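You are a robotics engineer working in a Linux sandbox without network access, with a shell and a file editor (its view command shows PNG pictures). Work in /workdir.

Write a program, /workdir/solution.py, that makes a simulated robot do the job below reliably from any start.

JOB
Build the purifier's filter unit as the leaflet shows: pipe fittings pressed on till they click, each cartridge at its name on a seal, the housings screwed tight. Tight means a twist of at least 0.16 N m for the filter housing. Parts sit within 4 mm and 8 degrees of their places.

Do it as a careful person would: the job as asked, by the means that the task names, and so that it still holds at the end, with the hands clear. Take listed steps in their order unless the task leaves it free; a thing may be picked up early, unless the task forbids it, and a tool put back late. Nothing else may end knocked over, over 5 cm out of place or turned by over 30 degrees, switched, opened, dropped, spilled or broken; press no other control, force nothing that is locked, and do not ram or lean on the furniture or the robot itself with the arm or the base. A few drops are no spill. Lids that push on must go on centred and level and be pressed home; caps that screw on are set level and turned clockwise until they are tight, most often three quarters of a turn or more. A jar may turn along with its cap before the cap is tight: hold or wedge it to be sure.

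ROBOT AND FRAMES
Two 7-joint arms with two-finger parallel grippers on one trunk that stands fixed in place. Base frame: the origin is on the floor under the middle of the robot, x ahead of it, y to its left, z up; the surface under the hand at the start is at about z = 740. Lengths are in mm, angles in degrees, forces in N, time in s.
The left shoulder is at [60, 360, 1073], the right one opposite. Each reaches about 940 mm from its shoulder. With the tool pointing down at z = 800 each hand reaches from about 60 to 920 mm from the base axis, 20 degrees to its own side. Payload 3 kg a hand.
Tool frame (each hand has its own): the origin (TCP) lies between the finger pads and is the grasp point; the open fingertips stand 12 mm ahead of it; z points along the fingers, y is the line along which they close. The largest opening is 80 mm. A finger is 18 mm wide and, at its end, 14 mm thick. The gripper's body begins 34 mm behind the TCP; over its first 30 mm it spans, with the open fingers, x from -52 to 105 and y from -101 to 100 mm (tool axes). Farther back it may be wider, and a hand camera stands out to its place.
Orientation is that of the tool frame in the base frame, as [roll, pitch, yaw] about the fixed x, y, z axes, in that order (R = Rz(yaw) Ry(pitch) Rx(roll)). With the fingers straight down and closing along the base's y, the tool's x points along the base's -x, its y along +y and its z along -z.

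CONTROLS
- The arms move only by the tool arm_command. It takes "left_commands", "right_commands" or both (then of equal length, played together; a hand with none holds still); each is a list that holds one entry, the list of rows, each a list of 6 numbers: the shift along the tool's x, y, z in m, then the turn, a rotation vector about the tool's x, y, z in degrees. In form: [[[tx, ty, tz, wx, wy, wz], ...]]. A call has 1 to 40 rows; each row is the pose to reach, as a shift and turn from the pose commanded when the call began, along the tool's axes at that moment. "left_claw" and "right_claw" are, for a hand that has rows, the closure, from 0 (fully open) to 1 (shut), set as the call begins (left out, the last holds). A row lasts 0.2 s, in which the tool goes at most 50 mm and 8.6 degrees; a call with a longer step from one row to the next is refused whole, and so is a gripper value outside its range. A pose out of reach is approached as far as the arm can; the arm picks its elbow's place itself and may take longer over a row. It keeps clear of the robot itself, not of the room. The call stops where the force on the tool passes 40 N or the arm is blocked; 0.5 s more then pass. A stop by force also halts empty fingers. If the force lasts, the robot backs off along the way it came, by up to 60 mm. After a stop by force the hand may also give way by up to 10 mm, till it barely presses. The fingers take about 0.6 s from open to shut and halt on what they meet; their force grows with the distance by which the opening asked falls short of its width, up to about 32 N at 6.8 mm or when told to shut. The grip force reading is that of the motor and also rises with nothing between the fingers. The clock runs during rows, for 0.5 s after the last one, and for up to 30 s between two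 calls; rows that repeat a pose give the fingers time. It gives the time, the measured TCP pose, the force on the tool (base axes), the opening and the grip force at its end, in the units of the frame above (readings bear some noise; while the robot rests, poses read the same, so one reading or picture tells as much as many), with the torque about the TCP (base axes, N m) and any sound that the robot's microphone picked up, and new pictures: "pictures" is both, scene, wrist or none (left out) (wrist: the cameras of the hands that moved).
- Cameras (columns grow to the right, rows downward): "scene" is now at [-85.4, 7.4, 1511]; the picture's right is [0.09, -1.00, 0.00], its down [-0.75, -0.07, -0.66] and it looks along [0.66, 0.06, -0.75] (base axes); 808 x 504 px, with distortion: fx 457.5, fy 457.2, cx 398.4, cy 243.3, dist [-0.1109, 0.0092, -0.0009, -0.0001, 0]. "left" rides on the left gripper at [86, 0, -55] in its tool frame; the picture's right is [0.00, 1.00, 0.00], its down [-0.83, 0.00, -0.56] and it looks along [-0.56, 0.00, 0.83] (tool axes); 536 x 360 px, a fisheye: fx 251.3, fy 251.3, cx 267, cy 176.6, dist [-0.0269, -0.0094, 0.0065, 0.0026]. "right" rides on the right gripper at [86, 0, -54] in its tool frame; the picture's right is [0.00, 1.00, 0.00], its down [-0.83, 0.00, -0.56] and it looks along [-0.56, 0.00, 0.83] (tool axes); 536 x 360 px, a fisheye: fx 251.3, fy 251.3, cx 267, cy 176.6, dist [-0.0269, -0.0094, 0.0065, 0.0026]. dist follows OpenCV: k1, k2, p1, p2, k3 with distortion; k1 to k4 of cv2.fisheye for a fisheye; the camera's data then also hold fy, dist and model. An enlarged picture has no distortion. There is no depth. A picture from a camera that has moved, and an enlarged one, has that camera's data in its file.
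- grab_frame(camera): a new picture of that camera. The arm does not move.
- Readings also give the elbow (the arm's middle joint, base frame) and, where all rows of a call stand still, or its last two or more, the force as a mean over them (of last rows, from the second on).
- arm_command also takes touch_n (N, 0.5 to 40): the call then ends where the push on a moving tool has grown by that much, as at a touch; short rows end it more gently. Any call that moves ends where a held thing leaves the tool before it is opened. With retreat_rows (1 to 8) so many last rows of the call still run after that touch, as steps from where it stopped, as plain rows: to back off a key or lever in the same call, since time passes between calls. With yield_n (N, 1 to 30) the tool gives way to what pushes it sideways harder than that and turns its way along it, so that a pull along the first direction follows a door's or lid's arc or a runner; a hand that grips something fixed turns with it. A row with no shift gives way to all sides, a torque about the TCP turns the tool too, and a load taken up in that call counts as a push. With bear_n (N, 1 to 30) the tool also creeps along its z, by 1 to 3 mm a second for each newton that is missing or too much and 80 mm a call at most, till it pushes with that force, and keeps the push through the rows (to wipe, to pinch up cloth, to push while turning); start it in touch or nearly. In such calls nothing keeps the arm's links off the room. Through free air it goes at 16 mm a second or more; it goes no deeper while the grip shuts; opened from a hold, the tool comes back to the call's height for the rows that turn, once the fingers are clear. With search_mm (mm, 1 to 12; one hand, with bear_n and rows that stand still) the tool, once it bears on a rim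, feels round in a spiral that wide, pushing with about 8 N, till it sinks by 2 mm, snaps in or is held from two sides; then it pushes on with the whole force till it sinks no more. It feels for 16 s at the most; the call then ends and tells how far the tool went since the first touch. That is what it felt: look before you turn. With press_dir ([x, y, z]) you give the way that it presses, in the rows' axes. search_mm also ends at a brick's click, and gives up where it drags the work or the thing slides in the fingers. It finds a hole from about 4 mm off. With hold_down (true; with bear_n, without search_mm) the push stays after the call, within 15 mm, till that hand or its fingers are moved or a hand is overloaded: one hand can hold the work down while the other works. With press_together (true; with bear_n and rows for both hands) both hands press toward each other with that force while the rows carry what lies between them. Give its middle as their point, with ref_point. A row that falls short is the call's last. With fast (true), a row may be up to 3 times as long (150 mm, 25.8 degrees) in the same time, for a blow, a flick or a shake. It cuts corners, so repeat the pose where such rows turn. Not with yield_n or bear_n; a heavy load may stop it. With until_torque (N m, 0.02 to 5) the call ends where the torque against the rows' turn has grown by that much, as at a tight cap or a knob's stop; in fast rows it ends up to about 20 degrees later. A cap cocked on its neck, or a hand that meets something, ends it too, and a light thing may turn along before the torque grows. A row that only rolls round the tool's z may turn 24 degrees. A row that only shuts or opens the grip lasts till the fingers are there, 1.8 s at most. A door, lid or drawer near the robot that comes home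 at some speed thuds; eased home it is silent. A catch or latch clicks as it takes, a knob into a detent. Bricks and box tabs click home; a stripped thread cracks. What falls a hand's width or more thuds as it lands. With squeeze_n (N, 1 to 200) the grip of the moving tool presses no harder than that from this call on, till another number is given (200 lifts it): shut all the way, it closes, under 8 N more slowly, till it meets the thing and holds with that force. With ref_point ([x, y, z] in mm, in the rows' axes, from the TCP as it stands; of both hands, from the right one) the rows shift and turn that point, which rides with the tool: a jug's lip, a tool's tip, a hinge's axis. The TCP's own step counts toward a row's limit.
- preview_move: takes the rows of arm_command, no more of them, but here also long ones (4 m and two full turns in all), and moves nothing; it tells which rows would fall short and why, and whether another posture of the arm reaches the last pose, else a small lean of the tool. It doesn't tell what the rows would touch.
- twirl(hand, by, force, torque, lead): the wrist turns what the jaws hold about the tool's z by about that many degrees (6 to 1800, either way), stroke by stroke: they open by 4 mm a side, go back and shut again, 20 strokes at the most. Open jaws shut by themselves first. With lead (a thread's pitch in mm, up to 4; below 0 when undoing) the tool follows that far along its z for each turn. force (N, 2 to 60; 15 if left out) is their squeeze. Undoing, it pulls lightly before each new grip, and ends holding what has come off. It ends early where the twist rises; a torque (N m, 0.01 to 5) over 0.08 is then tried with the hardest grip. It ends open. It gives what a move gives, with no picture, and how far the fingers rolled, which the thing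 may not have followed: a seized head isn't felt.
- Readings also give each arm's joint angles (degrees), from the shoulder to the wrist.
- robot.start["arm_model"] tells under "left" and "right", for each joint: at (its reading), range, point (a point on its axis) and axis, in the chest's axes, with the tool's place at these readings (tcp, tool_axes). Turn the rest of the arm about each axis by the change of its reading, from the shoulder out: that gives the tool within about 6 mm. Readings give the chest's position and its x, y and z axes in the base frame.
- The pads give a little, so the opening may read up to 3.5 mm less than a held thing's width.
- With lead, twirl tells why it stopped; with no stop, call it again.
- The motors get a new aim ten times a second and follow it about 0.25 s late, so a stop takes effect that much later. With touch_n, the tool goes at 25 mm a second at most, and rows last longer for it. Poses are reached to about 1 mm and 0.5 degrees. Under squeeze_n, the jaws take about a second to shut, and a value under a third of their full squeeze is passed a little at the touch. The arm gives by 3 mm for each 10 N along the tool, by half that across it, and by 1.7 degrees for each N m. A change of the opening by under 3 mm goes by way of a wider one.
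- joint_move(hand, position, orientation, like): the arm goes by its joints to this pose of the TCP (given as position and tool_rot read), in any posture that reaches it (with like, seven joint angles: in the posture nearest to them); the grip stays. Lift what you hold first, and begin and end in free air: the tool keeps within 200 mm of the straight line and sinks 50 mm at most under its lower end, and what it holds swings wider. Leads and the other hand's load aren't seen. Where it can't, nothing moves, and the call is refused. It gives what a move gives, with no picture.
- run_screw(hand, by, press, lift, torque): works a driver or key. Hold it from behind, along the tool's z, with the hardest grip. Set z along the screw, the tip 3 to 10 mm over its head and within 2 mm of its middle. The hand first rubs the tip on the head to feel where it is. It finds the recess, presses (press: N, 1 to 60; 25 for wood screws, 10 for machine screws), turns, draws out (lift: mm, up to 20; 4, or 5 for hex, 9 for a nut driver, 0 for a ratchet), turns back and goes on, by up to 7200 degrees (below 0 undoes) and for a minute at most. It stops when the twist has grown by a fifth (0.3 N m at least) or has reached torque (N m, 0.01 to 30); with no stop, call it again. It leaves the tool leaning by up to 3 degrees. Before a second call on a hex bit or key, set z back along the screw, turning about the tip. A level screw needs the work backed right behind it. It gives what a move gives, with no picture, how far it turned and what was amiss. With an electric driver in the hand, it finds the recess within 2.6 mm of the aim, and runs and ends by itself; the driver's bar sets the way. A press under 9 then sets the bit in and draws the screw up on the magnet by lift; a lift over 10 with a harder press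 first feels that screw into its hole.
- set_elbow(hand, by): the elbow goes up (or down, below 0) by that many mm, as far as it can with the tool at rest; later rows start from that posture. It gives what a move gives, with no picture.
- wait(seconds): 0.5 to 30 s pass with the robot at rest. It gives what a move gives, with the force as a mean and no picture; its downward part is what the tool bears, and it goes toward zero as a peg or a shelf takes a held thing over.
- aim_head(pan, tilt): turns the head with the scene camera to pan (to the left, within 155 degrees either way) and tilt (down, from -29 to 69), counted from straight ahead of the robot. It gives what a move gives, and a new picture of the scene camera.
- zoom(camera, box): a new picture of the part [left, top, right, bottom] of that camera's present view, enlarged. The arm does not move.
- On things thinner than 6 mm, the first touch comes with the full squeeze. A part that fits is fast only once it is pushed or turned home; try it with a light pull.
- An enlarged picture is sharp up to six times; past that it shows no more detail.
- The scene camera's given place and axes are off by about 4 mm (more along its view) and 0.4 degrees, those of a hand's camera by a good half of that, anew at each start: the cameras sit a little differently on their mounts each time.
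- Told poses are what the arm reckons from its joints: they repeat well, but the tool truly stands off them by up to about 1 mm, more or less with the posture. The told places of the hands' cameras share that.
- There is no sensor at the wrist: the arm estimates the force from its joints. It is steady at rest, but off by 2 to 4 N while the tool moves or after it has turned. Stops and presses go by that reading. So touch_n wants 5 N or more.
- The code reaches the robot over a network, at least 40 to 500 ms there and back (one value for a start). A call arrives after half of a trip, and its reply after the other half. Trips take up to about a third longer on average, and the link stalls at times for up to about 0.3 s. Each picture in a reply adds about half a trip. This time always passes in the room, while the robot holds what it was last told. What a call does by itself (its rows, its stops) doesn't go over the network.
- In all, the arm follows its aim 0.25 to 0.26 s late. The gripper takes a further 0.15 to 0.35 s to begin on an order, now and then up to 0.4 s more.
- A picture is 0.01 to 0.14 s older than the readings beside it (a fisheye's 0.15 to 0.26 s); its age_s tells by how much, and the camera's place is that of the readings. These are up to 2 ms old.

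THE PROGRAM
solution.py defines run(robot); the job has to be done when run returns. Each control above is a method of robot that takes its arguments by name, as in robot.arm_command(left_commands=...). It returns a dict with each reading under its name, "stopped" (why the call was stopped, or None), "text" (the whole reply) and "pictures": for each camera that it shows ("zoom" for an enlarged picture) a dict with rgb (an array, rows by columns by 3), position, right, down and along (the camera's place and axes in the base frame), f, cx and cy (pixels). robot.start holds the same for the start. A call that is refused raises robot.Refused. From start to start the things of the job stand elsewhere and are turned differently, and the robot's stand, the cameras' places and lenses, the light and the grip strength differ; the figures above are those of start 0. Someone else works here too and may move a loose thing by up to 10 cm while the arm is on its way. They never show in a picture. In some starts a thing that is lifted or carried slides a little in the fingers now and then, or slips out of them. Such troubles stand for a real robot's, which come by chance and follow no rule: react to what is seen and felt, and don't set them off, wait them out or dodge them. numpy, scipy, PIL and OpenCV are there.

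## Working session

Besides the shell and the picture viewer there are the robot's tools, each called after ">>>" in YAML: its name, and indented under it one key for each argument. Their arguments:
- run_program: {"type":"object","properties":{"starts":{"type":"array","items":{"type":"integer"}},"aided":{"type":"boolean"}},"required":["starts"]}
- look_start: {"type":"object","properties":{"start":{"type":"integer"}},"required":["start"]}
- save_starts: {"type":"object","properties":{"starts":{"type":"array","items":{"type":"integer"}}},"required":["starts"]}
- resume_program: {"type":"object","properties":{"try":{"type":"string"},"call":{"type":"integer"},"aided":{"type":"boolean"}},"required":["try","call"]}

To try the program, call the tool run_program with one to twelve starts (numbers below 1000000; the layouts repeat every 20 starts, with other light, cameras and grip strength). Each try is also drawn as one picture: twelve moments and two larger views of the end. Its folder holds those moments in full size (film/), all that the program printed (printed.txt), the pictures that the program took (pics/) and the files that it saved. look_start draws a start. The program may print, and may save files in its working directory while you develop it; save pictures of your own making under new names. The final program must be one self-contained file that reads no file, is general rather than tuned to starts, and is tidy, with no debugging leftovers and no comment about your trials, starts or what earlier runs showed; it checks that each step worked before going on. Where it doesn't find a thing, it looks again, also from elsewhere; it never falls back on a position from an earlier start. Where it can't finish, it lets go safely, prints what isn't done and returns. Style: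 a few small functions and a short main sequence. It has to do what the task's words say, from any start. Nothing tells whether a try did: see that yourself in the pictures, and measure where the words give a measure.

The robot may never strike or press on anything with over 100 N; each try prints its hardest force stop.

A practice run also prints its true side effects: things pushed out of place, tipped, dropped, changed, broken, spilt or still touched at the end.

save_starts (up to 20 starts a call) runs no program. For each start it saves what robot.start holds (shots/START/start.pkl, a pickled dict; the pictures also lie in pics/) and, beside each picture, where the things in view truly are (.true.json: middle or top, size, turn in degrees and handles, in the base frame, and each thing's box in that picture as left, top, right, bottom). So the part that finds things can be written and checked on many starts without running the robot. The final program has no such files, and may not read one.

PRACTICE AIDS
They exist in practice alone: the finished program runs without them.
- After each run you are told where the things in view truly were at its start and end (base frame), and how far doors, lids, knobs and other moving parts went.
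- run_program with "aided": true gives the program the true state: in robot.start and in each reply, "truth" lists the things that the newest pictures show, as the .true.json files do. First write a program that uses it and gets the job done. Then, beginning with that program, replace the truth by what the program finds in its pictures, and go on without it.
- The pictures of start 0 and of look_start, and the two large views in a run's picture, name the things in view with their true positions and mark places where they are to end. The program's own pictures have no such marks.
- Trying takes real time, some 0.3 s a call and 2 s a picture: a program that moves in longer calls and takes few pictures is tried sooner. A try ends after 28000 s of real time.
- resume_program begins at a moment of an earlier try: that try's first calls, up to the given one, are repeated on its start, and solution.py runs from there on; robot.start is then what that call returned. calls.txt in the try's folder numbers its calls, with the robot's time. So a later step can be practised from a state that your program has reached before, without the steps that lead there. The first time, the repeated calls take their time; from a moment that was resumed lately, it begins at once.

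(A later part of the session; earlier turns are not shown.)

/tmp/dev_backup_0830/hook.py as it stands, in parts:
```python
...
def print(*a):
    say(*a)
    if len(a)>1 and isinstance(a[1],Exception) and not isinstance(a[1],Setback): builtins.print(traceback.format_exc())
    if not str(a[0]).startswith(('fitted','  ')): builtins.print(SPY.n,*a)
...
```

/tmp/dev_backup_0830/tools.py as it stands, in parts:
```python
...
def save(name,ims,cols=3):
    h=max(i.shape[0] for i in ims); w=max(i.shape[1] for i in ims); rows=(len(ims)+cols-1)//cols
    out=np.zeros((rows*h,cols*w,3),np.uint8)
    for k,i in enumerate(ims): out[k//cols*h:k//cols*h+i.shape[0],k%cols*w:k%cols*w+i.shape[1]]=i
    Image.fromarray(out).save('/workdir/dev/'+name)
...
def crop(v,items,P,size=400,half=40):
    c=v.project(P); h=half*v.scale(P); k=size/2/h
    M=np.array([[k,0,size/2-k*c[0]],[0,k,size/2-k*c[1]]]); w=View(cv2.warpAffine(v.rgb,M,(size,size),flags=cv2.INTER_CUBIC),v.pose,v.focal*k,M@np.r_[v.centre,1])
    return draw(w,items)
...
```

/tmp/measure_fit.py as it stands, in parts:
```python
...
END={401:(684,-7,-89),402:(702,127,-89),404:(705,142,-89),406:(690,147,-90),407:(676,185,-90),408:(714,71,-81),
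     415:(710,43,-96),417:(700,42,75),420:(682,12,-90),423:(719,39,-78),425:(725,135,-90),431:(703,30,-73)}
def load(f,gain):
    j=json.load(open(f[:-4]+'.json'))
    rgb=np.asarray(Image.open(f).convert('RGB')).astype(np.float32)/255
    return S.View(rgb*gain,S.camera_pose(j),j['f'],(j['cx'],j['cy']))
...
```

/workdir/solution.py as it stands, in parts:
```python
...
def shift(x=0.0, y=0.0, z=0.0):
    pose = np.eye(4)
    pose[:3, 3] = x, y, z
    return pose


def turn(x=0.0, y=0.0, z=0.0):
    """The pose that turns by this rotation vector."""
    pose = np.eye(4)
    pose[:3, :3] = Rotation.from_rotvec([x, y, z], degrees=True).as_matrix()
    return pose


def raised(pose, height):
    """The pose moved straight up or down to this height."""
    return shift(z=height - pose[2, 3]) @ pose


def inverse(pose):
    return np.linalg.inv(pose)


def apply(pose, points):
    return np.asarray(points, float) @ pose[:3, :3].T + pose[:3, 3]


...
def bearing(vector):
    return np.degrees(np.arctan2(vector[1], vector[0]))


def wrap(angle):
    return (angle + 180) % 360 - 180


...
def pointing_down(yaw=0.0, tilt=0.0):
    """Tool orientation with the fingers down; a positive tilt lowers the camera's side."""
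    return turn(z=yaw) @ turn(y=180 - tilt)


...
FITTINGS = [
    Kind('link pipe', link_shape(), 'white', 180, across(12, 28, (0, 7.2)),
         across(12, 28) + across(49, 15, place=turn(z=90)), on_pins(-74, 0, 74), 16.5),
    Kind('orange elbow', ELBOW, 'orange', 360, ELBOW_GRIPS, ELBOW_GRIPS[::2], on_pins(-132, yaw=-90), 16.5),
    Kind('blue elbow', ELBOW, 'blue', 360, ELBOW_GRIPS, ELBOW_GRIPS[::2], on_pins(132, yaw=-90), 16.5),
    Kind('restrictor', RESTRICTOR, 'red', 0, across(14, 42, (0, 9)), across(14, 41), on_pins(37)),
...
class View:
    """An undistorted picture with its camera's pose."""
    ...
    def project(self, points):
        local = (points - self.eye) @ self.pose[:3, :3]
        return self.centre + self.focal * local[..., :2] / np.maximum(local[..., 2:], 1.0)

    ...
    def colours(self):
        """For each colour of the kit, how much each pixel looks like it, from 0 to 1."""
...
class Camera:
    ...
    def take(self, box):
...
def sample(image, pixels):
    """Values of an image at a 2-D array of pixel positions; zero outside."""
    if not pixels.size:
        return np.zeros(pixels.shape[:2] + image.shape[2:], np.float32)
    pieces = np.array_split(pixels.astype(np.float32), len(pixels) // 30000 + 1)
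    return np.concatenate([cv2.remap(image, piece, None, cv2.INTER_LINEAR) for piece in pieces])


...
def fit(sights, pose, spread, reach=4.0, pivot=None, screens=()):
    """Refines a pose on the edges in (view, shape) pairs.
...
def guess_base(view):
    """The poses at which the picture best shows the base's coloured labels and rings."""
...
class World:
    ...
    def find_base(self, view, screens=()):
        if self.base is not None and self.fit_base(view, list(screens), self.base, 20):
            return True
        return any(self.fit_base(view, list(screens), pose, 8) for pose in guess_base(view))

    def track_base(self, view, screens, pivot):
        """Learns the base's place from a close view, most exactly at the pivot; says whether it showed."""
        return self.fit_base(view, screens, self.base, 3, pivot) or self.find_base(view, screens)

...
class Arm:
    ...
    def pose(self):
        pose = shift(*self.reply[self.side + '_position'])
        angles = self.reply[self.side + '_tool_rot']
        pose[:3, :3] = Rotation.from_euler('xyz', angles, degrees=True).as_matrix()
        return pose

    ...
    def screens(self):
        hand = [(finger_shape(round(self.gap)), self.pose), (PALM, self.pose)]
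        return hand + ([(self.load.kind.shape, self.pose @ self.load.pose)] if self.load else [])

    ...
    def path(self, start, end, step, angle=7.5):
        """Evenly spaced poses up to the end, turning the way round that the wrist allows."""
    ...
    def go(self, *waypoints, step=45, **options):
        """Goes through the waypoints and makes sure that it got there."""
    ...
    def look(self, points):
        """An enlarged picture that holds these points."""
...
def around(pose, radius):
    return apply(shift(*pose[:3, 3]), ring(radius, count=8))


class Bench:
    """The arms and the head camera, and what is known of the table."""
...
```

```bash
cd /workdir && cat dev/build.sh; ls dev | head -80; sed -n 1,4p runs/021_start431/calls.txt | cut -c1-260; for n in 021_start431 021_start407 020_start419; do echo $n; grep -n "snap" runs/$n/calls.txt | cut -c1-120 | head -8; done; sed -n 175,190p runs/021_start431/calls.txt | cut -c1-200
```

```text
#!/bin/bash
cd /workdir; cat dev/p[1-9]_*.py > solution.py
if [ -n "$1" ]; then sed "s/__LIMIT__/$1/" dev/hook.py >> solution.py; fi
python3 -c "import solution" && wc -l solution.py
a.png
all.py
b.png
build.sh
c.png
cam.py
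e1.py
e2.py
e3.py
e4.py
e5.py
e6.py
f0.png
f10.png
f13.png
f9.png
hook.py
hook_drop.py
hook_resume.py
lg.py
lib0.py
m0.png
m1.png
m2.png
m3.png
m4.png
mont.py
o1.txt
o2.txt
p1_geometry.py
p2_vision.py
p3_finding.py
p4_world.py
p5_arm.py
p6_planning.py
p7_work.py
p8_handling.py
p9_steps.py
resume.sh
sim.py
sim2.py
simall.sh
sub.py
t1.py
t10.py
t11.py
t12.py
t13.py
t14.py
t15.py
t16.py
t17.py
t18.py
t19.py
t2.py
t20.py
t21.py
t22.py
t23.py
t24.py
t25.py
t26.py
t27.py
t28.py
t29.py
t3.py
t30.py
t31.py
t32.py
t33.py
t34.py
t35.py
t36.py
t37.py
t38.py
t39.py
t4.py
t40.py
t41.py
1 5.2 s arm_command
2 9.6 s arm_command
3 10.7 s aim_head
4 10.8 s zoom
021_start431
021_start407
020_start419
175 302.5 s arm_command
176 302.5 s zoom
177 303.6 s arm_command
178 304.8 s arm_command
179 306.4 s arm_command
180 307.8 s arm_command
181 308.8 s arm_command
182 308.9 s zoom
183 314.6 s arm_command
184 316.3 s arm_command
185 316.4 s preview_move
186 316.8 s preview_move
187 322.6 s arm_command
188 323.4 s arm_command
189 323.5 s zoom
190 324.8 s arm_command
```

```bash
cd /workdir && cat dev/hook_resume.py; cat dev/resume.sh; for n in 021_start431 021_start407 020_start419 021_start402; do echo $n; paste <(grep -E "zoom" runs/$n/calls.txt | cut -d' ' -f1) <(ls runs/$n/pics/*zoom.png | xargs -n1 basename | sort -n | cut -d_ -f1) | awk '$2>165 && $2<300 {printf "%s:%s ",$1,$2}'; echo; done
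```

```text
# ---- development: go on from a moment of an earlier try
import glob, json
from PIL import Image
RUN,CALL='__RUN__',__CALL__
def _pic(p):
    d=json.load(open(p[:-4]+'.json')); d['rgb']=np.array(Image.open(p).convert('RGB')); return d
def _resume(s,robot):
    d='/workdir/runs/'+RUN; L=pickle.load(open(d+'/log.pkl','rb')); E=[e for e in L if e[1]=='zoom']
    Z=sorted(glob.glob(d+'/pics/*zoom.png'))[-len(E):]
    lay=int(RUN.split('start')[1])%20; s0=pickle.load(open(f'/workdir/shots/{lay}/start.pkl','rb'))
    robot.start=dict(robot.start); robot.start['pictures']={c:robot.grab_frame(camera=c)['pictures'][c] for c in('scene','left','right')}
    _init(s,robot); robot.bench=s
    for a in s.arms: a.reply=dict(a.reply); robot.start[a.side+'_joint angles']=s0[a.side+'_joint angles']
    KN={k.name:k for k in KINDS+[BOSS]}; w=s.world
    def load(st):
        w.base,w.leaflet=st['base'],st['leaflet']; w.parts=[Part(KN[k],p,seat) for k,p,seat in st['parts']]
    st=[e for e in E if e[0]>CALL][0][4]; s.head_error,s.head.gain=st['head']
    def view(z):
        p=_pic(z); return View(p['rgb'].astype(np.float32)/255*s.head.gain,s.head_error@camera_pose(p),p['f'],(p['cx'],p['cy']))
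    k=[i for i,e in enumerate(E) if 'first_survey' in e[4]['where'] and 'overview' in e[4]['where']]
    load(E[k[0]+1][4]); w.map_table(view(Z[k[0]])); s.wide_view=view(Z[k[-1]]); load(st)
    for a in s.arms:
        _,_,ld,a.eye,a.camera.gain=st['arms'][a.side]
        if ld and a.holds(): a.load=Part(KN[ld[0]],ld[1]); a.width=a.gap; w.carried=a.load.kind
Bench.__init__=_resume
_persist=persist; FIRST=[1]
def persist(bench,step,*a):
    w=bench.world
    if step is fetch_base: return
    if step is install:
        for p in w.parts:
            if p.kind is a[0] and p.seat is not None and np.linalg.norm((p.seat-a[1])[:2,3])<12: return p
    if step is screw_tight and FIRST: return
    def again(bench,*a):
        if FIRST: FIRST.clear(); raise Setback('resumed')
        return step(bench,*a)
    if FIRST:
        ro=globals()['restore_order']
        def once(b): globals()['restore_order']=ro
        globals()['restore_order']=once
    return _persist(bench,again,*a)
#!/bin/bash
# usage: resume.sh RUN CALL LIMIT
cd /workdir; dev/build.sh $3; sed "s/__RUN__/$1/; s/__CALL__/$2/" dev/hook_resume.py >> solution.py; python3 -c "import solution"
021_start431
141:169 147:175 150:178 158:187 163:193 166:196 173:204 176:207 182:213 189:221 192:224 198:231 201:234 206:239 209:242 212:245 218:252 221:255 229:264 237:272 240:276 246:282 249:285 257:294 262:299 
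021_start407
140:168 143:171 150:179 153:182 158:188 162:192 165:196 172:203 175:206 188:220 194:227 197:230 203:237 206:240 211:245 214:248 217:252 224:259 227:262 240:276 245:281 248:285 254:291 257:294 
020_start419
143:172 146:175 152:182 155:185 163:193 172:204 175:207 181:213 184:216 189:222 194:227 197:231 203:237 206:241 219:254 227:263 230:267 236:273 239:276 247:285 255:294 258:297 
021_start402
137:166 143:173 146:176 151:181 157:188 160:192 166:198 169:201 177:210 185:219 188:222 194:229 197:232 205:241 210:246 213:249 219:256 222:259 229:267 234:272 237:275 243:282 246:285 253:292 258:298 
```

```bash
cd /workdir && cp solution.py /tmp/solution_final_24of24.py && cat > dev/hook_inspect.py <<'E'

# ---- development: look straight down on each elbow
import pickle
def run(robot):
    robot.start=dict(robot.start)
    robot.start['pictures']={c:robot.grab_frame(camera=c)['pictures'][c] for c in('scene','left','right')}
    bench=Bench(robot); world=bench.world
    for arm in bench.arms:
        arm.go(raised(arm.pose,max(arm.pose[2,3],1030)),step=20)
        arm.go(arm.home)
    free=[a for a in bench.arms if not (a.gap<40 and a.reply[a.side+'_gripper_force']>8)]
    middle=np.outer([0.27,0.73],bench.head.lens['rgb'].shape[1::-1]).ravel()
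    print(world.find_base(bench.head.take(middle)),world.base[:3,3],bearing(world.base[:,0]))
    out=[]
    for kind in FITTINGS[1:3]:
        seat=world.base@kind.seats[0]
        arm=min(free,key=lambda a:np.linalg.norm(a.shoulder-seat[:3,3]))
        for other in bench.arms:
            if other is not arm: other.go(other.home)
        for yaw in (-30,30):
            att=pointing_down(yaw,0)
            off=att[:3,:3]@arm.eye[:3,3]
            tool=shift(seat[0,3]-off[0],seat[1,3]-off[1],905)@att
            arm.go(raised(arm.pose,1000),raised(tool,1000),gap=80); arm.go(tool)
            wide=arm.look(around(seat,90)); world.find_base(wide,arm.screens())
            seat=world.base@kind.seats[0]
            tool=shift(seat[0,3]-off[0],seat[1,3]-off[1],905)@att; arm.go(tool)
            wide=arm.look(around(seat,90)); world.track_base(wide,arm.screens(),seat[:3,3])
            near=arm.look(around(seat,40))
            out.append((kind.name,world.base.copy(),[((v.rgb*255).clip(0,255).astype(np.uint8),v.pose,v.focal,v.centre) for v in (wide,near)]))
        arm.go(raised(arm.pose,1030))
    pickle.dump(out,open('inspect.pkl','wb'))
E
cat /tmp/solution_final_24of24.py dev/hook_inspect.py > solution.py && python3 -c "import solution" && echo ok
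```

```text
ok
```

>>> resume_program:
  try: "021_start431"
  call: 229

```text
start 431: the program ran to its end; ended at 426 s after 39 calls; force stops 0; side effects: none; picture: runs/022_start431/film.png
truly, at the start (base frame, mm): filter base middle [743.0, 30.0, 774.0], turned -78.0 degrees; rubber seal middle [552.0, 68.0, 745.0], turned -51.0 degrees; sediment cartridge middle [623.0, -175.0, 776.0], turned 7.0 degrees; rubber seal middle [502.0, -145.0, 745.0], turned -20.0 degrees; carbon cartridge middle [623.0, 353.0, 776.0], turned -18.0 degrees; rubber seal middle [477.0, 202.0, 745.0], turned -15.0 degrees; membrane cartridge middle [584.0, 158.0, 776.0], turned 73.0 degrees; rubber seal middle [455.0, -256.0, 745.0], turned -146.0 degrees; mineral cartridge middle [591.0, -263.0, 776.0], turned -56.0 degrees; filter housing middle [743.0, 262.0, 800.0], turned 115.0 degrees; filter housing middle [725.0, -202.0, 800.0], turned 57.0 degrees; filter housing middle [827.0, 244.0, 800.0], turned -97.0 degrees; filter housing middle [817.0, -237.0, 800.0], turned 3.0 degrees; link pipe middle [579.0, 219.0, 757.0], turned -14.0 degrees; link pipe middle [478.0, 29.0, 757.0], turned -31.0 degrees; link pipe middle [601.0, -48.0, 757.0], turned -31.0 degrees
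truly, at the end (base frame, mm): filter base middle [703.0, 29.0, 774.0], turned -72.0 degrees; rubber seal middle [552.0, 68.0, 745.0], turned -51.0 degrees; sediment cartridge middle [623.0, -175.0, 776.0], turned 7.0 degrees; rubber seal middle [502.0, -145.0, 745.0], turned -20.0 degrees; carbon cartridge middle [623.0, 353.0, 776.0], turned -18.0 degrees; rubber seal middle [477.0, 202.0, 745.0], turned -15.0 degrees; membrane cartridge middle [401.0, 118.0, 776.0], turned 74.0 degrees; rubber seal middle [455.0, -256.0, 745.0], turned -146.0 degrees; mineral cartridge middle [591.0, -263.0, 776.0], turned -56.0 degrees; filter housing middle [743.0, 262.0, 800.0], turned 115.0 degrees; filter housing middle [380.0, -1.0, 800.0], turned 87.0 degrees; filter housing middle [827.0, 244.0, 800.0], turned -97.0 degrees; filter housing middle [817.0, -237.0, 800.0], turned 3.0 degrees; link pipe middle [685.0, -54.0, 785.0], turned -72.0 degrees; link pipe middle [663.0, 17.0, 785.0], turned -72.0 degrees; link pipe middle [640.0, 87.0, 785.0], turned -73.0 degrees
True [701.68510307  32.17785469 739.48124824] -72.24200272764467
```

>>> resume_program:
  try: "020_start419"
  call: 219

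```text
start 419: the program ran to its end; ended at 410 s after 37 calls; force stops 0; side effects: none; picture: runs/023_start419/film.png
truly, at the start (base frame, mm): filter base middle [712.0, 97.0, 774.0], turned -97.0 degrees; rubber seal middle [337.0, 155.0, 745.0], turned -21.0 degrees; sediment cartridge middle [570.0, -138.0, 776.0], turned 82.0 degrees; rubber seal middle [444.0, 57.0, 745.0], turned -52.0 degrees; carbon cartridge middle [397.0, 306.0, 776.0], turned -135.0 degrees; rubber seal middle [307.0, 252.0, 745.0], turned -46.0 degrees; membrane cartridge middle [584.0, 200.0, 776.0], turned -80.0 degrees; rubber seal middle [421.0, -75.0, 745.0], turned 0.0 degrees; mineral cartridge middle [658.0, -211.0, 776.0], turned 111.0 degrees; filter housing middle [664.0, 337.0, 800.0], turned -82.0 degrees; filter housing middle [674.0, -114.0, 800.0], turned -104.0 degrees; filter housing middle [776.0, 375.0, 800.0], turned -74.0 degrees; filter housing middle [792.0, -189.0, 800.0], turned 113.0 degrees; link pipe middle [507.0, 86.0, 757.0], turned -157.0 degrees; link pipe middle [482.0, 193.0, 757.0], turned -109.0 degrees; link pipe middle [545.0, -1.0, 757.0], turned 16.0 degrees
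truly, at the end (base frame, mm): filter base middle [712.0, 97.0, 774.0], turned -97.0 degrees; rubber seal middle [337.0, 155.0, 745.0], turned -21.0 degrees; sediment cartridge middle [570.0, -138.0, 776.0], turned 82.0 degrees; rubber seal middle [444.0, 57.0, 745.0], turned -52.0 degrees; carbon cartridge middle [397.0, 306.0, 776.0], turned -135.0 degrees; rubber seal middle [307.0, 252.0, 745.0], turned -46.0 degrees; membrane cartridge middle [584.0, 200.0, 776.0], turned -80.0 degrees; rubber seal middle [421.0, -75.0, 745.0], turned 0.0 degrees; mineral cartridge middle [658.0, -211.0, 776.0], turned 111.0 degrees; filter housing middle [664.0, 337.0, 800.0], turned -82.0 degrees; filter housing middle [510.0, -21.0, 800.0], turned -74.0 degrees; filter housing middle [776.0, 375.0, 800.0], turned -74.0 degrees; filter housing middle [350.0, 60.0, 800.0], turned 143.0 degrees; link pipe middle [670.0, 102.0, 785.0], turned -97.0 degrees; link pipe middle [661.0, 28.0, 785.0], turned -97.0 degrees; link pipe middle [679.0, 175.0, 785.0], turned 84.0 degrees
True [713.77980886  96.43021483 739.93841487] -97.31066598660695
```

>>> resume_program:
  try: "021_start407"
  call: 240

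```text
start 407: the program ran to its end; ended at 465 s after 37 calls; force stops 0; side effects: none; picture: runs/024_start407/film.png
truly, at the start (base frame, mm): filter base middle [675.0, 185.0, 774.0], turned -90.0 degrees; rubber seal middle [506.0, 472.0, 745.0], turned -59.0 degrees; sediment cartridge middle [550.0, 97.0, 776.0], turned -22.0 degrees; rubber seal middle [375.0, 17.0, 745.0], turned -132.0 degrees; carbon cartridge middle [701.0, 461.0, 776.0], turned 119.0 degrees; rubber seal middle [351.0, 348.0, 745.0], turned -156.0 degrees; membrane cartridge middle [553.0, 355.0, 776.0], turned -165.0 degrees; rubber seal middle [363.0, -94.0, 745.0], turned 40.0 degrees; mineral cartridge middle [554.0, -104.0, 776.0], turned 99.0 degrees; filter housing middle [649.0, 386.0, 800.0], turned -86.0 degrees; filter housing middle [663.0, -37.0, 800.0], turned -146.0 degrees; filter housing middle [766.0, 423.0, 800.0], turned 0.0 degrees; filter housing middle [831.0, -98.0, 800.0], turned -15.0 degrees; link pipe middle [505.0, 216.0, 757.0], turned -119.0 degrees; link pipe middle [435.0, 262.0, 757.0], turned 171.0 degrees; link pipe middle [395.0, 141.0, 757.0], turned 91.0 degrees
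truly, at the end (base frame, mm): filter base middle [675.0, 185.0, 774.0], turned -90.0 degrees; rubber seal middle [506.0, 472.0, 745.0], turned -59.0 degrees; sediment cartridge middle [550.0, 97.0, 776.0], turned -22.0 degrees; rubber seal middle [375.0, 17.0, 745.0], turned -132.0 degrees; carbon cartridge middle [701.0, 461.0, 776.0], turned 119.0 degrees; rubber seal middle [351.0, 348.0, 745.0], turned -156.0 degrees; membrane cartridge middle [405.0, -190.0, 776.0], turned 30.0 degrees; rubber seal middle [363.0, -94.0, 745.0], turned 40.0 degrees; mineral cartridge middle [554.0, -104.0, 776.0], turned 99.0 degrees; filter housing middle [330.0, 110.0, 800.0], turned -160.0 degrees; filter housing middle [450.0, -41.0, 800.0], turned -161.0 degrees; filter housing middle [766.0, 423.0, 800.0], turned 0.0 degrees; filter housing middle [831.0, -98.0, 800.0], turned -15.0 degrees; link pipe middle [633.0, 259.0, 785.0], turned 90.0 degrees; link pipe middle [633.0, 185.0, 785.0], turned -90.0 degrees; link pipe middle [633.0, 111.0, 785.0], turned 90.0 degrees
True [677.20158428 178.57326802 738.97810324] -90.36006254105752
```

```bash
cd /workdir && cp /tmp/solution_final_24of24.py solution.py && cmp solution.py /tmp/solution_0830.py && echo restored; ls -d runs/02[2-9]* ; ls runs/02[2-9]*/
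```

```text
restored
runs/022_start431
runs/023_start419
runs/024_start407
runs/022_start431/:
calls.txt
film
film.png
inspect.pkl
pics
printed.txt
solution.py

runs/023_start419/:
calls.txt
film
film.png
inspect.pkl
pics
printed.txt
solution.py

runs/024_start407/:
calls.txt
film
film.png
inspect.pkl
pics
printed.txt
solution.py
```

```bash
cd /workdir && cmp solution.py /tmp/solution_0830.py && echo "final solution in place" && cat > /tmp/insp.py <<'E'
import sys,pickle,glob
sys.path.insert(0,'/workdir')
import numpy as np, cv2
from PIL import Image, ImageDraw
import solution as S
rows=[]
for d in sorted(glob.glob('runs/*/inspect.pkl')):
    tiles=[]
    for name,base,views in pickle.load(open(d,'rb')):
        kind=[k for k in S.KINDS if k.name==name][0]
        rgb,pose,f,c=views[1]; v=S.View(rgb.astype(np.float32)/255,pose,f,c)
        seat=base@kind.seats[0]
        p=seat
        for reach in (3,1.5): p,s=S.fit([(v,kind.shape)],p,[2,2,0.5,0,0,20],reach)
        rel=S.inverse(seat)@p
        # rectified on the spout's level, in the seat's frame
        g=np.arange(-20,20,0.125); X,Y=np.meshgrid(g+6,-g)
        pts=S.apply(seat,np.c_[X.ravel()+rel[0,3],Y.ravel()+rel[1,3],np.full(X.size,27)]).reshape(320,320,3)
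        im=(S.sample(v.rgb,v.project(pts))*255*1.3).clip(0,255).astype(np.uint8)
        im=Image.fromarray(im); dr=ImageDraw.Draw(im)
        for y in (-5.8,0,5.8): dr.line([(0,160-y*8),(320,160-y*8)],fill=(255,255,0),width=1)
        txt=f'{d[14:17]} {name} yaw {S.bearing(rel[:,0]):+.1f} s {s:.2f}'; dr.text((3,3),txt,fill=(0,255,0))
        print(txt,rel[:3,3].round(1),'eye',S.apply(S.inverse(seat),v.eye).round())
        tiles.append(im)
    rows.append(tiles)
M=Image.new('RGB',(1280,320*len(rows)))
for r,row in enumerate(rows):
    for c,t in enumerate(row): M.paste(t,(320*c,320*r))
M.save('/tmp/insp.png')
E
python3 /tmp/insp.py
```

```text
final solution in place
431 orange elbow yaw +4.2 s 0.68 [-0.3  0.   0.3] eye [  0.  -1. 189.]
431 orange elbow yaw +6.8 s 0.86 [-0.  -0.4  0.4] eye [  0.  -0. 190.]
431 blue elbow yaw -2.5 s 0.71 [-0.3  0.2  0.2] eye [  1.   0. 192.]
431 blue elbow yaw +0.1 s 0.73 [-0.3  0.2  0.2] eye [  1.  -0. 192.]
419 orange elbow yaw +0.9 s 0.96 [-1.3 -0.6 -0.2] eye [ -1.   0. 191.]
419 orange elbow yaw -1.2 s 0.37 [-0.3  0.6 -0. ] eye [ -0.  -0. 190.]
419 blue elbow yaw -1.8 s 0.77 [ 0.1 -0.2  0.3] eye [  1.  -0. 193.]
419 blue elbow yaw -2.6 s 0.66 [-0.3  0.1  0.2] eye [  0.  -1. 191.]
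407 orange elbow yaw +5.5 s 0.73 [ 0.3 -0.6  0.3] eye [  0.   0. 192.]
407 orange elbow yaw +5.7 s 0.71 [-0.2 -0.4  0.2] eye [  1.  -1. 193.]
407 blue elbow yaw +5.3 s 0.77 [ 0.2 -0.4  0.2] eye [  0.  -1. 193.]
407 blue elbow yaw +3.5 s 0.73 [-0.2 -0.   0.1] eye [ -1.   0. 193.]
```

View /tmp/insp.png

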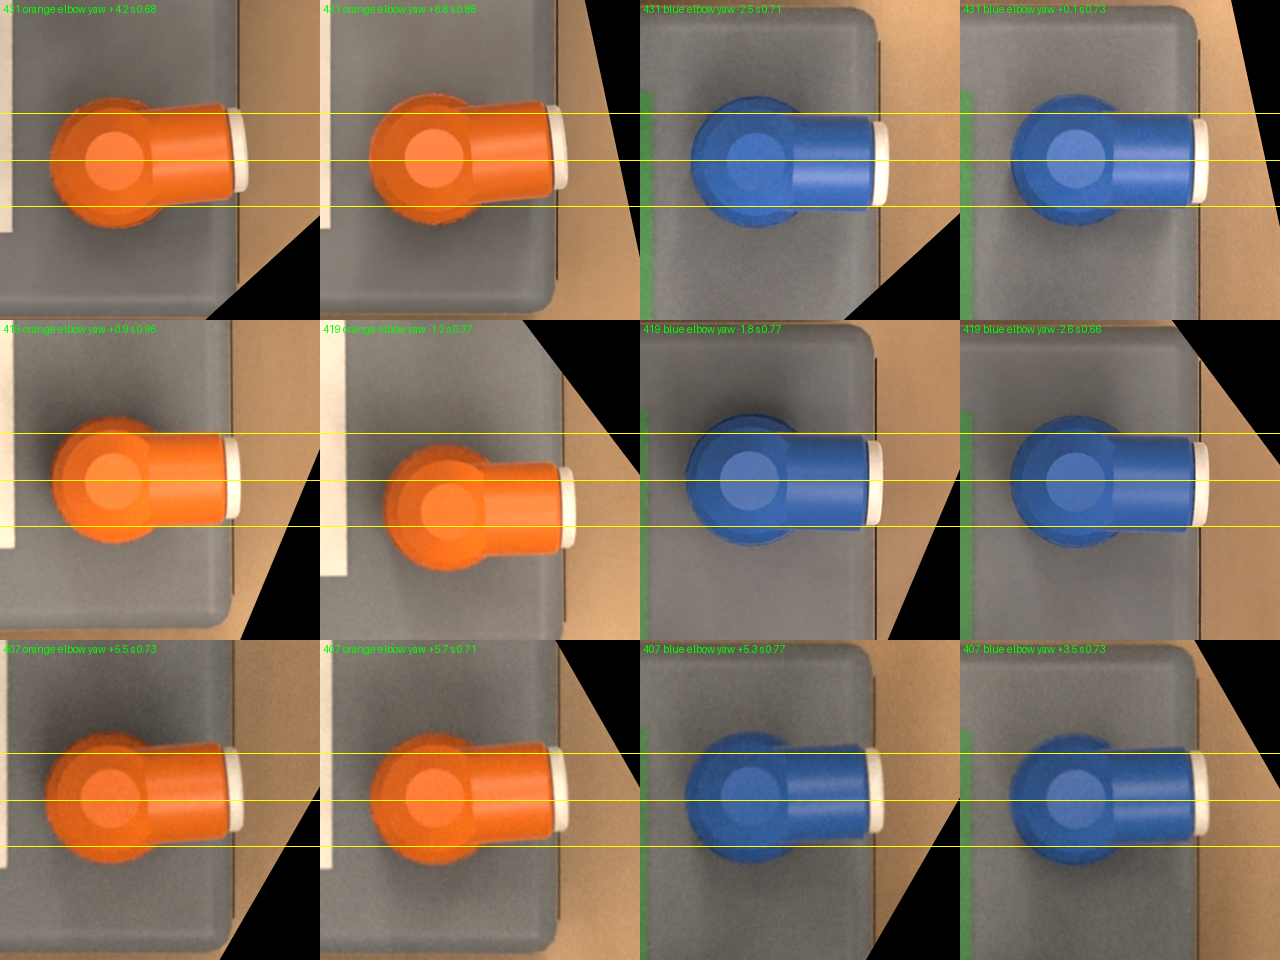

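```bash
cd /workdir && cat > /tmp/elb2.py <<'E'
import sys,glob,os,json,pickle
sys.path.insert(0,'/tmp'); sys.path.insert(0,'/workdir')
import numpy as np, cv2
from PIL import Image, ImageDraw
import solution as S
from measure_fit import load
rows=[]
for d,insp,pics in (('runs/021_start431','runs/022_start431',(166,230)),('runs/021_start407','runs/024_start407',(185,262)),('runs/020_start419','runs/023_start419',(165,256))):
    base=pickle.load(open(insp+'/inspect.pkl','rb'))[0][1]
    fs=sorted(glob.glob(d+'/pics/*zoom.png'),key=lambda f:int(os.path.basename(f).split('_')[0]))
    tiles=[]
    for f in fs:
        n=int(os.path.basename(f).split('_')[0])
        if not pics[0]<=n<=pics[1]: continue
        j=json.load(open(f[:-4]+'.json'))
        if j['position'][2]>1300: continue
        right=np.array(j['right']); rel=S.wrap(S.bearing(right)-S.bearing(base[:,0]))
        eye=S.apply(S.inverse(base),j['position'])
        im=Image.open(f).convert('RGB').resize((220,220)); ImageDraw.Draw(im).text((3,3),f'{d[-3:]} {n} y{rel:+.1f}',fill=(0,255,0))
        print(d[-3:],n,'right-axis vs base x %.1f'%rel,'eye',eye.round(),'along z %.2f'%j['along'][2])
        tiles.append(im)
    rows.append(tiles)
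W=6; H=sum((len(r)+W-1)//W for r in rows)
M=Image.new('RGB',(220*W,220*H)); y=0
for row in rows:
    for i,t in enumerate(row): M.paste(t,(220*(i%W),220*(y+i//W)))
    y+=(len(row)+W-1)//W
M.save('/tmp/elb2.png')
E
python3 /tmp/elb2.py
```

```text
431 169 right-axis vs base x 120.8 eye [ -25. -285.  108.] along z -0.83
431 175 right-axis vs base x -179.9 eye [-132. -125.  155.] along z -0.83
431 178 right-axis vs base x 179.5 eye [-135. -123.  128.] along z -0.82
431 187 right-axis vs base x 179.9 eye [-133. -124.  139.] along z -0.82
431 193 right-axis vs base x 116.5 eye [-334.  215.  153.] along z -0.44
431 196 right-axis vs base x 112.4 eye [-335.  221.   60.] along z -0.44
431 204 right-axis vs base x 102.1 eye [ -92. -206.   58.] along z -0.44
431 207 right-axis vs base x 102.1 eye [ -91. -204.   47.] along z -0.44
431 213 right-axis vs base x 101.6 eye [ -91. -204.   66.] along z -0.44
431 221 right-axis vs base x -138.0 eye [ 285. -109.  204.] along z -0.83
431 224 right-axis vs base x -137.4 eye [ 285. -109.  198.] along z -0.83
407 188 right-axis vs base x -0.2 eye [ 377. -193.  154.] along z -0.86
407 192 right-axis vs base x -155.5 eye [ -75. -194.  205.] along z -0.83
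407 196 right-axis vs base x -160.7 eye [ -84. -197.  110.] along z -0.83
407 203 right-axis vs base x -1.1 eye [-128.   50.  140.] along z -0.82
407 206 right-axis vs base x 1.1 eye [-130.   47.  135.] along z -0.83
407 220 right-axis vs base x 0.8 eye [-130.   48.  145.] along z -0.83
407 227 right-axis vs base x 104.9 eye [140. -34. 206.] along z -0.82
407 230 right-axis vs base x 105.0 eye [142. -32. 199.] along z -0.83
407 237 right-axis vs base x 89.9 eye [ 142. -221.  196.] along z -0.83
407 240 right-axis vs base x 89.9 eye [ 142. -223.  187.] along z -0.83
407 245 right-axis vs base x 89.9 eye [ 142. -223.  203.] along z -0.83
407 248 right-axis vs base x -163.0 eye [-199. -225.  207.] along z -0.83
407 252 right-axis vs base x -162.6 eye [-197. -224.  110.] along z -0.82
407 259 right-axis vs base x -0.3 eye [135.  46. 140.] along z -0.83
407 262 right-axis vs base x -0.3 eye [134.  55. 130.] along z -0.78
419 165 right-axis vs base x -84.6 eye [ 227. -179.   95.] along z -0.66
419 172 right-axis vs base x 103.5 eye [  39. -213.  156.] along z -0.43
419 175 right-axis vs base x 105.0 eye [  42. -216.   62.] along z -0.43
419 182 right-axis vs base x 0.8 eye [-132.   54.  110.] along z -0.43
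419 185 right-axis vs base x 0.8 eye [-132.   56.   86.] along z -0.44
419 193 right-axis vs base x 1.0 eye [-132.   54.   97.] along z -0.44
419 204 right-axis vs base x -112.4 eye [294. -51. 206.] along z -0.83
419 207 right-axis vs base x -113.0 eye [292. -47. 200.] along z -0.83
419 213 right-axis vs base x -82.8 eye [ 224. -176.  197.] along z -0.83
419 216 right-axis vs base x -82.8 eye [ 224. -176.  186.] along z -0.82
419 222 right-axis vs base x -82.8 eye [ 223. -176.  203.] along z -0.83
419 227 right-axis vs base x 112.7 eye [-340. -213.  180.] along z -0.66
419 231 right-axis vs base x 119.5 eye [-336. -222.   87.] along z -0.65
419 237 right-axis vs base x 0.2 eye [133.  50. 124.] along z -0.66
419 241 right-axis vs base x 0.2 eye [133.  53. 110.] along z -0.66
419 254 right-axis vs base x 0.1 eye [133.  52. 121.] along z -0.65
```

View /tmp/elb2.png

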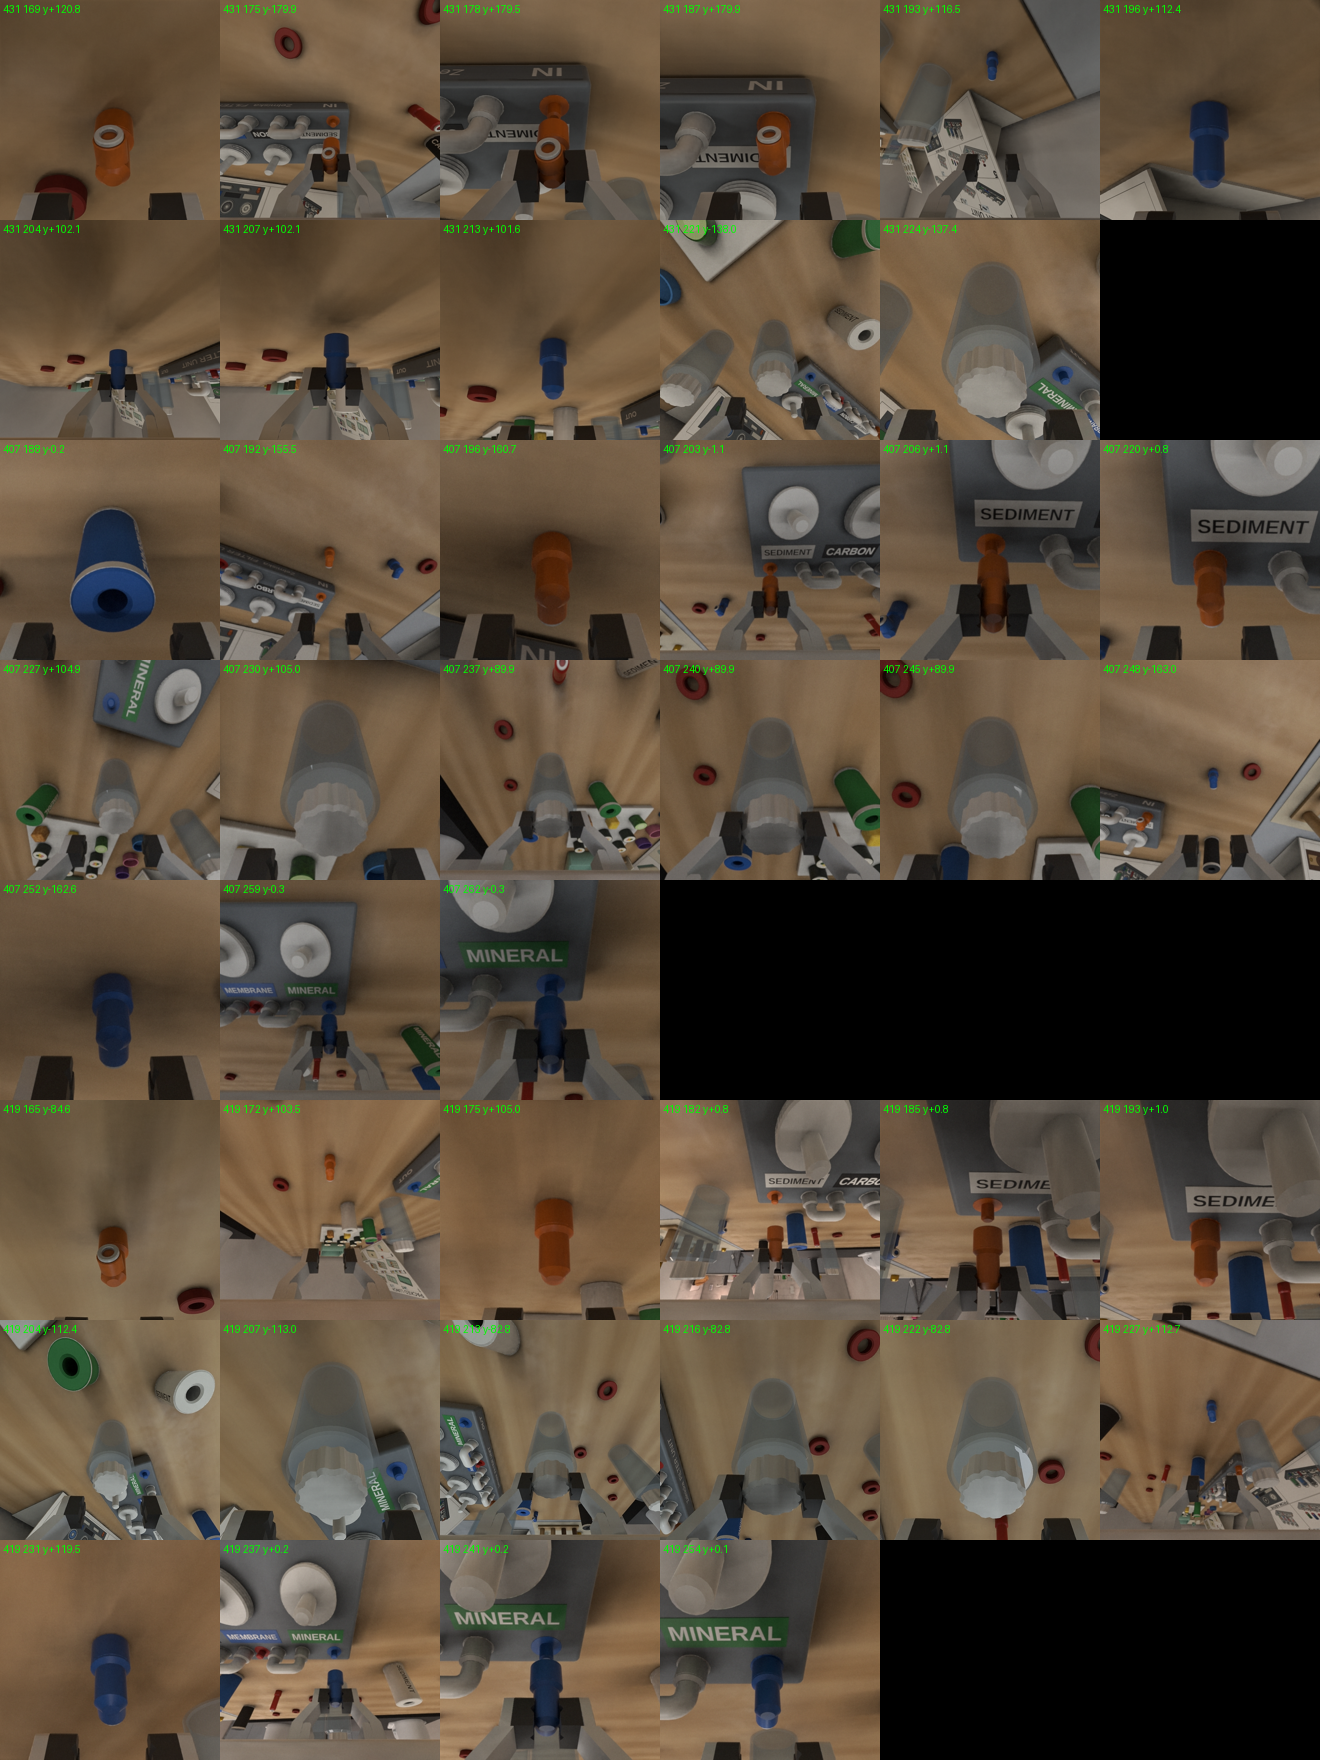

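```bash
cd /workdir && cat > /tmp/elb3.py <<'E'
# collect, for each fitted elbow, its pre-grasp, in-hand and released pictures
import sys,glob,os,json,pickle
sys.path.insert(0,'/tmp'); sys.path.insert(0,'/workdir')
import numpy as np
import solution as S
from measure_fit import load,END
from multiprocessing import Pool
def base_of(d,hand):
    n=int(d[-3:])
    if n in END:
        x,y,a=END[n]; return S.shift(x,y,740)@S.turn(z=a)
    cands=[]
    for f,v in hand[-45:]:
        if (v.colours['green']>0.5).sum()<500 or (v.colours['blue']>0.5).sum()<500: continue
        for g in S.guess_base(v)[:2]:
            p,s=S.fit([(v,S.BASE)],g,S.ON_TABLE,6); cands.append((s,p))
        if len(cands)>=16: break
    total=lambda p: np.mean([S.fit([(v,S.BASE)],p,[2,2,0,0,0,1],2)[1] for f,v in hand[-40::5]])
    return max((p for s,p in sorted(cands,key=lambda c:-c[0])[:6]),key=total)
def one(d):
    fs=sorted(glob.glob(d+'/pics/*zoom.png'),key=lambda f:int(os.path.basename(f).split('_')[0]))
    hand=[(f,v) for f,v in ((f,load(f,np.float32(1))) for f in fs) if v.eye[2]<1300]
    base=base_of(d,hand); out=[]
    for k in (1,2):
        seat=base@S.FITTINGS[k].seats[0]
        def at(v):
            e=S.apply(S.inverse(seat),v.eye); r=v.pose[:3,0]@seat[:3,1]
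            return abs(e[1])<22 and 30<abs(e[0])<115 and abs(r)>0.98 and e[2]<150
        idx=[i for i in range(2,len(hand)*2//3) if all(at(v) for f,v in hand[i:i+3])]
        if not idx: print(d,k,'none'); continue
        i=idx[0]
        out.append(dict(run=d,k=k,base=base,files=[f for f,v in hand[i-2:i+3]],calib=[f for f,v in hand[:2]]))
    return out
if __name__=='__main__':
    with Pool(4) as p: r=sum(p.map(one,sorted(glob.glob('runs/02[01]_start*'))),[])
    pickle.dump(r,open('/tmp/elbows.pkl','wb')); print(len(r))
E
OMP_NUM_THREADS=1 timeout 560 python3 /tmp/elb3.py; python3 - <<'E'
import pickle,os,json,numpy as np
from PIL import Image,ImageDraw
import sys; sys.path.insert(0,'/workdir'); os.chdir('/workdir')
import solution as S
r=pickle.load(open('/tmp/elbows.pkl','rb'))
M=Image.new('RGB',(8*165,6*165))
for i,e in enumerate(r):
    f=e['files'][3]; j=json.load(open(f[:-4]+'.json')); seat=e['base']@S.FITTINGS[e['k']].seats[0]
    eye=S.apply(S.inverse(seat),j['position']); tilt=np.degrees(np.arcsin(-j['along'][2]))-56
    im=Image.open(f).convert('RGB').crop((118,200,418,536)).resize((165,165)); ImageDraw.Draw(im).text((2,2),f"{e['run'][-3:]} {'to' if eye[0]>0 else 'away'} {-tilt:.0f}",fill=(0,255,0))
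    M.paste(im,(165*(i%8),165*(i//8)))
M.save('/tmp/inhand.png')
E
```

```text
runs/021_start417 1 none
runs/020_start412 1 none
runs/020_start413 1 none
runs/021_start401 2 none
runs/021_start423 2 none
43
```

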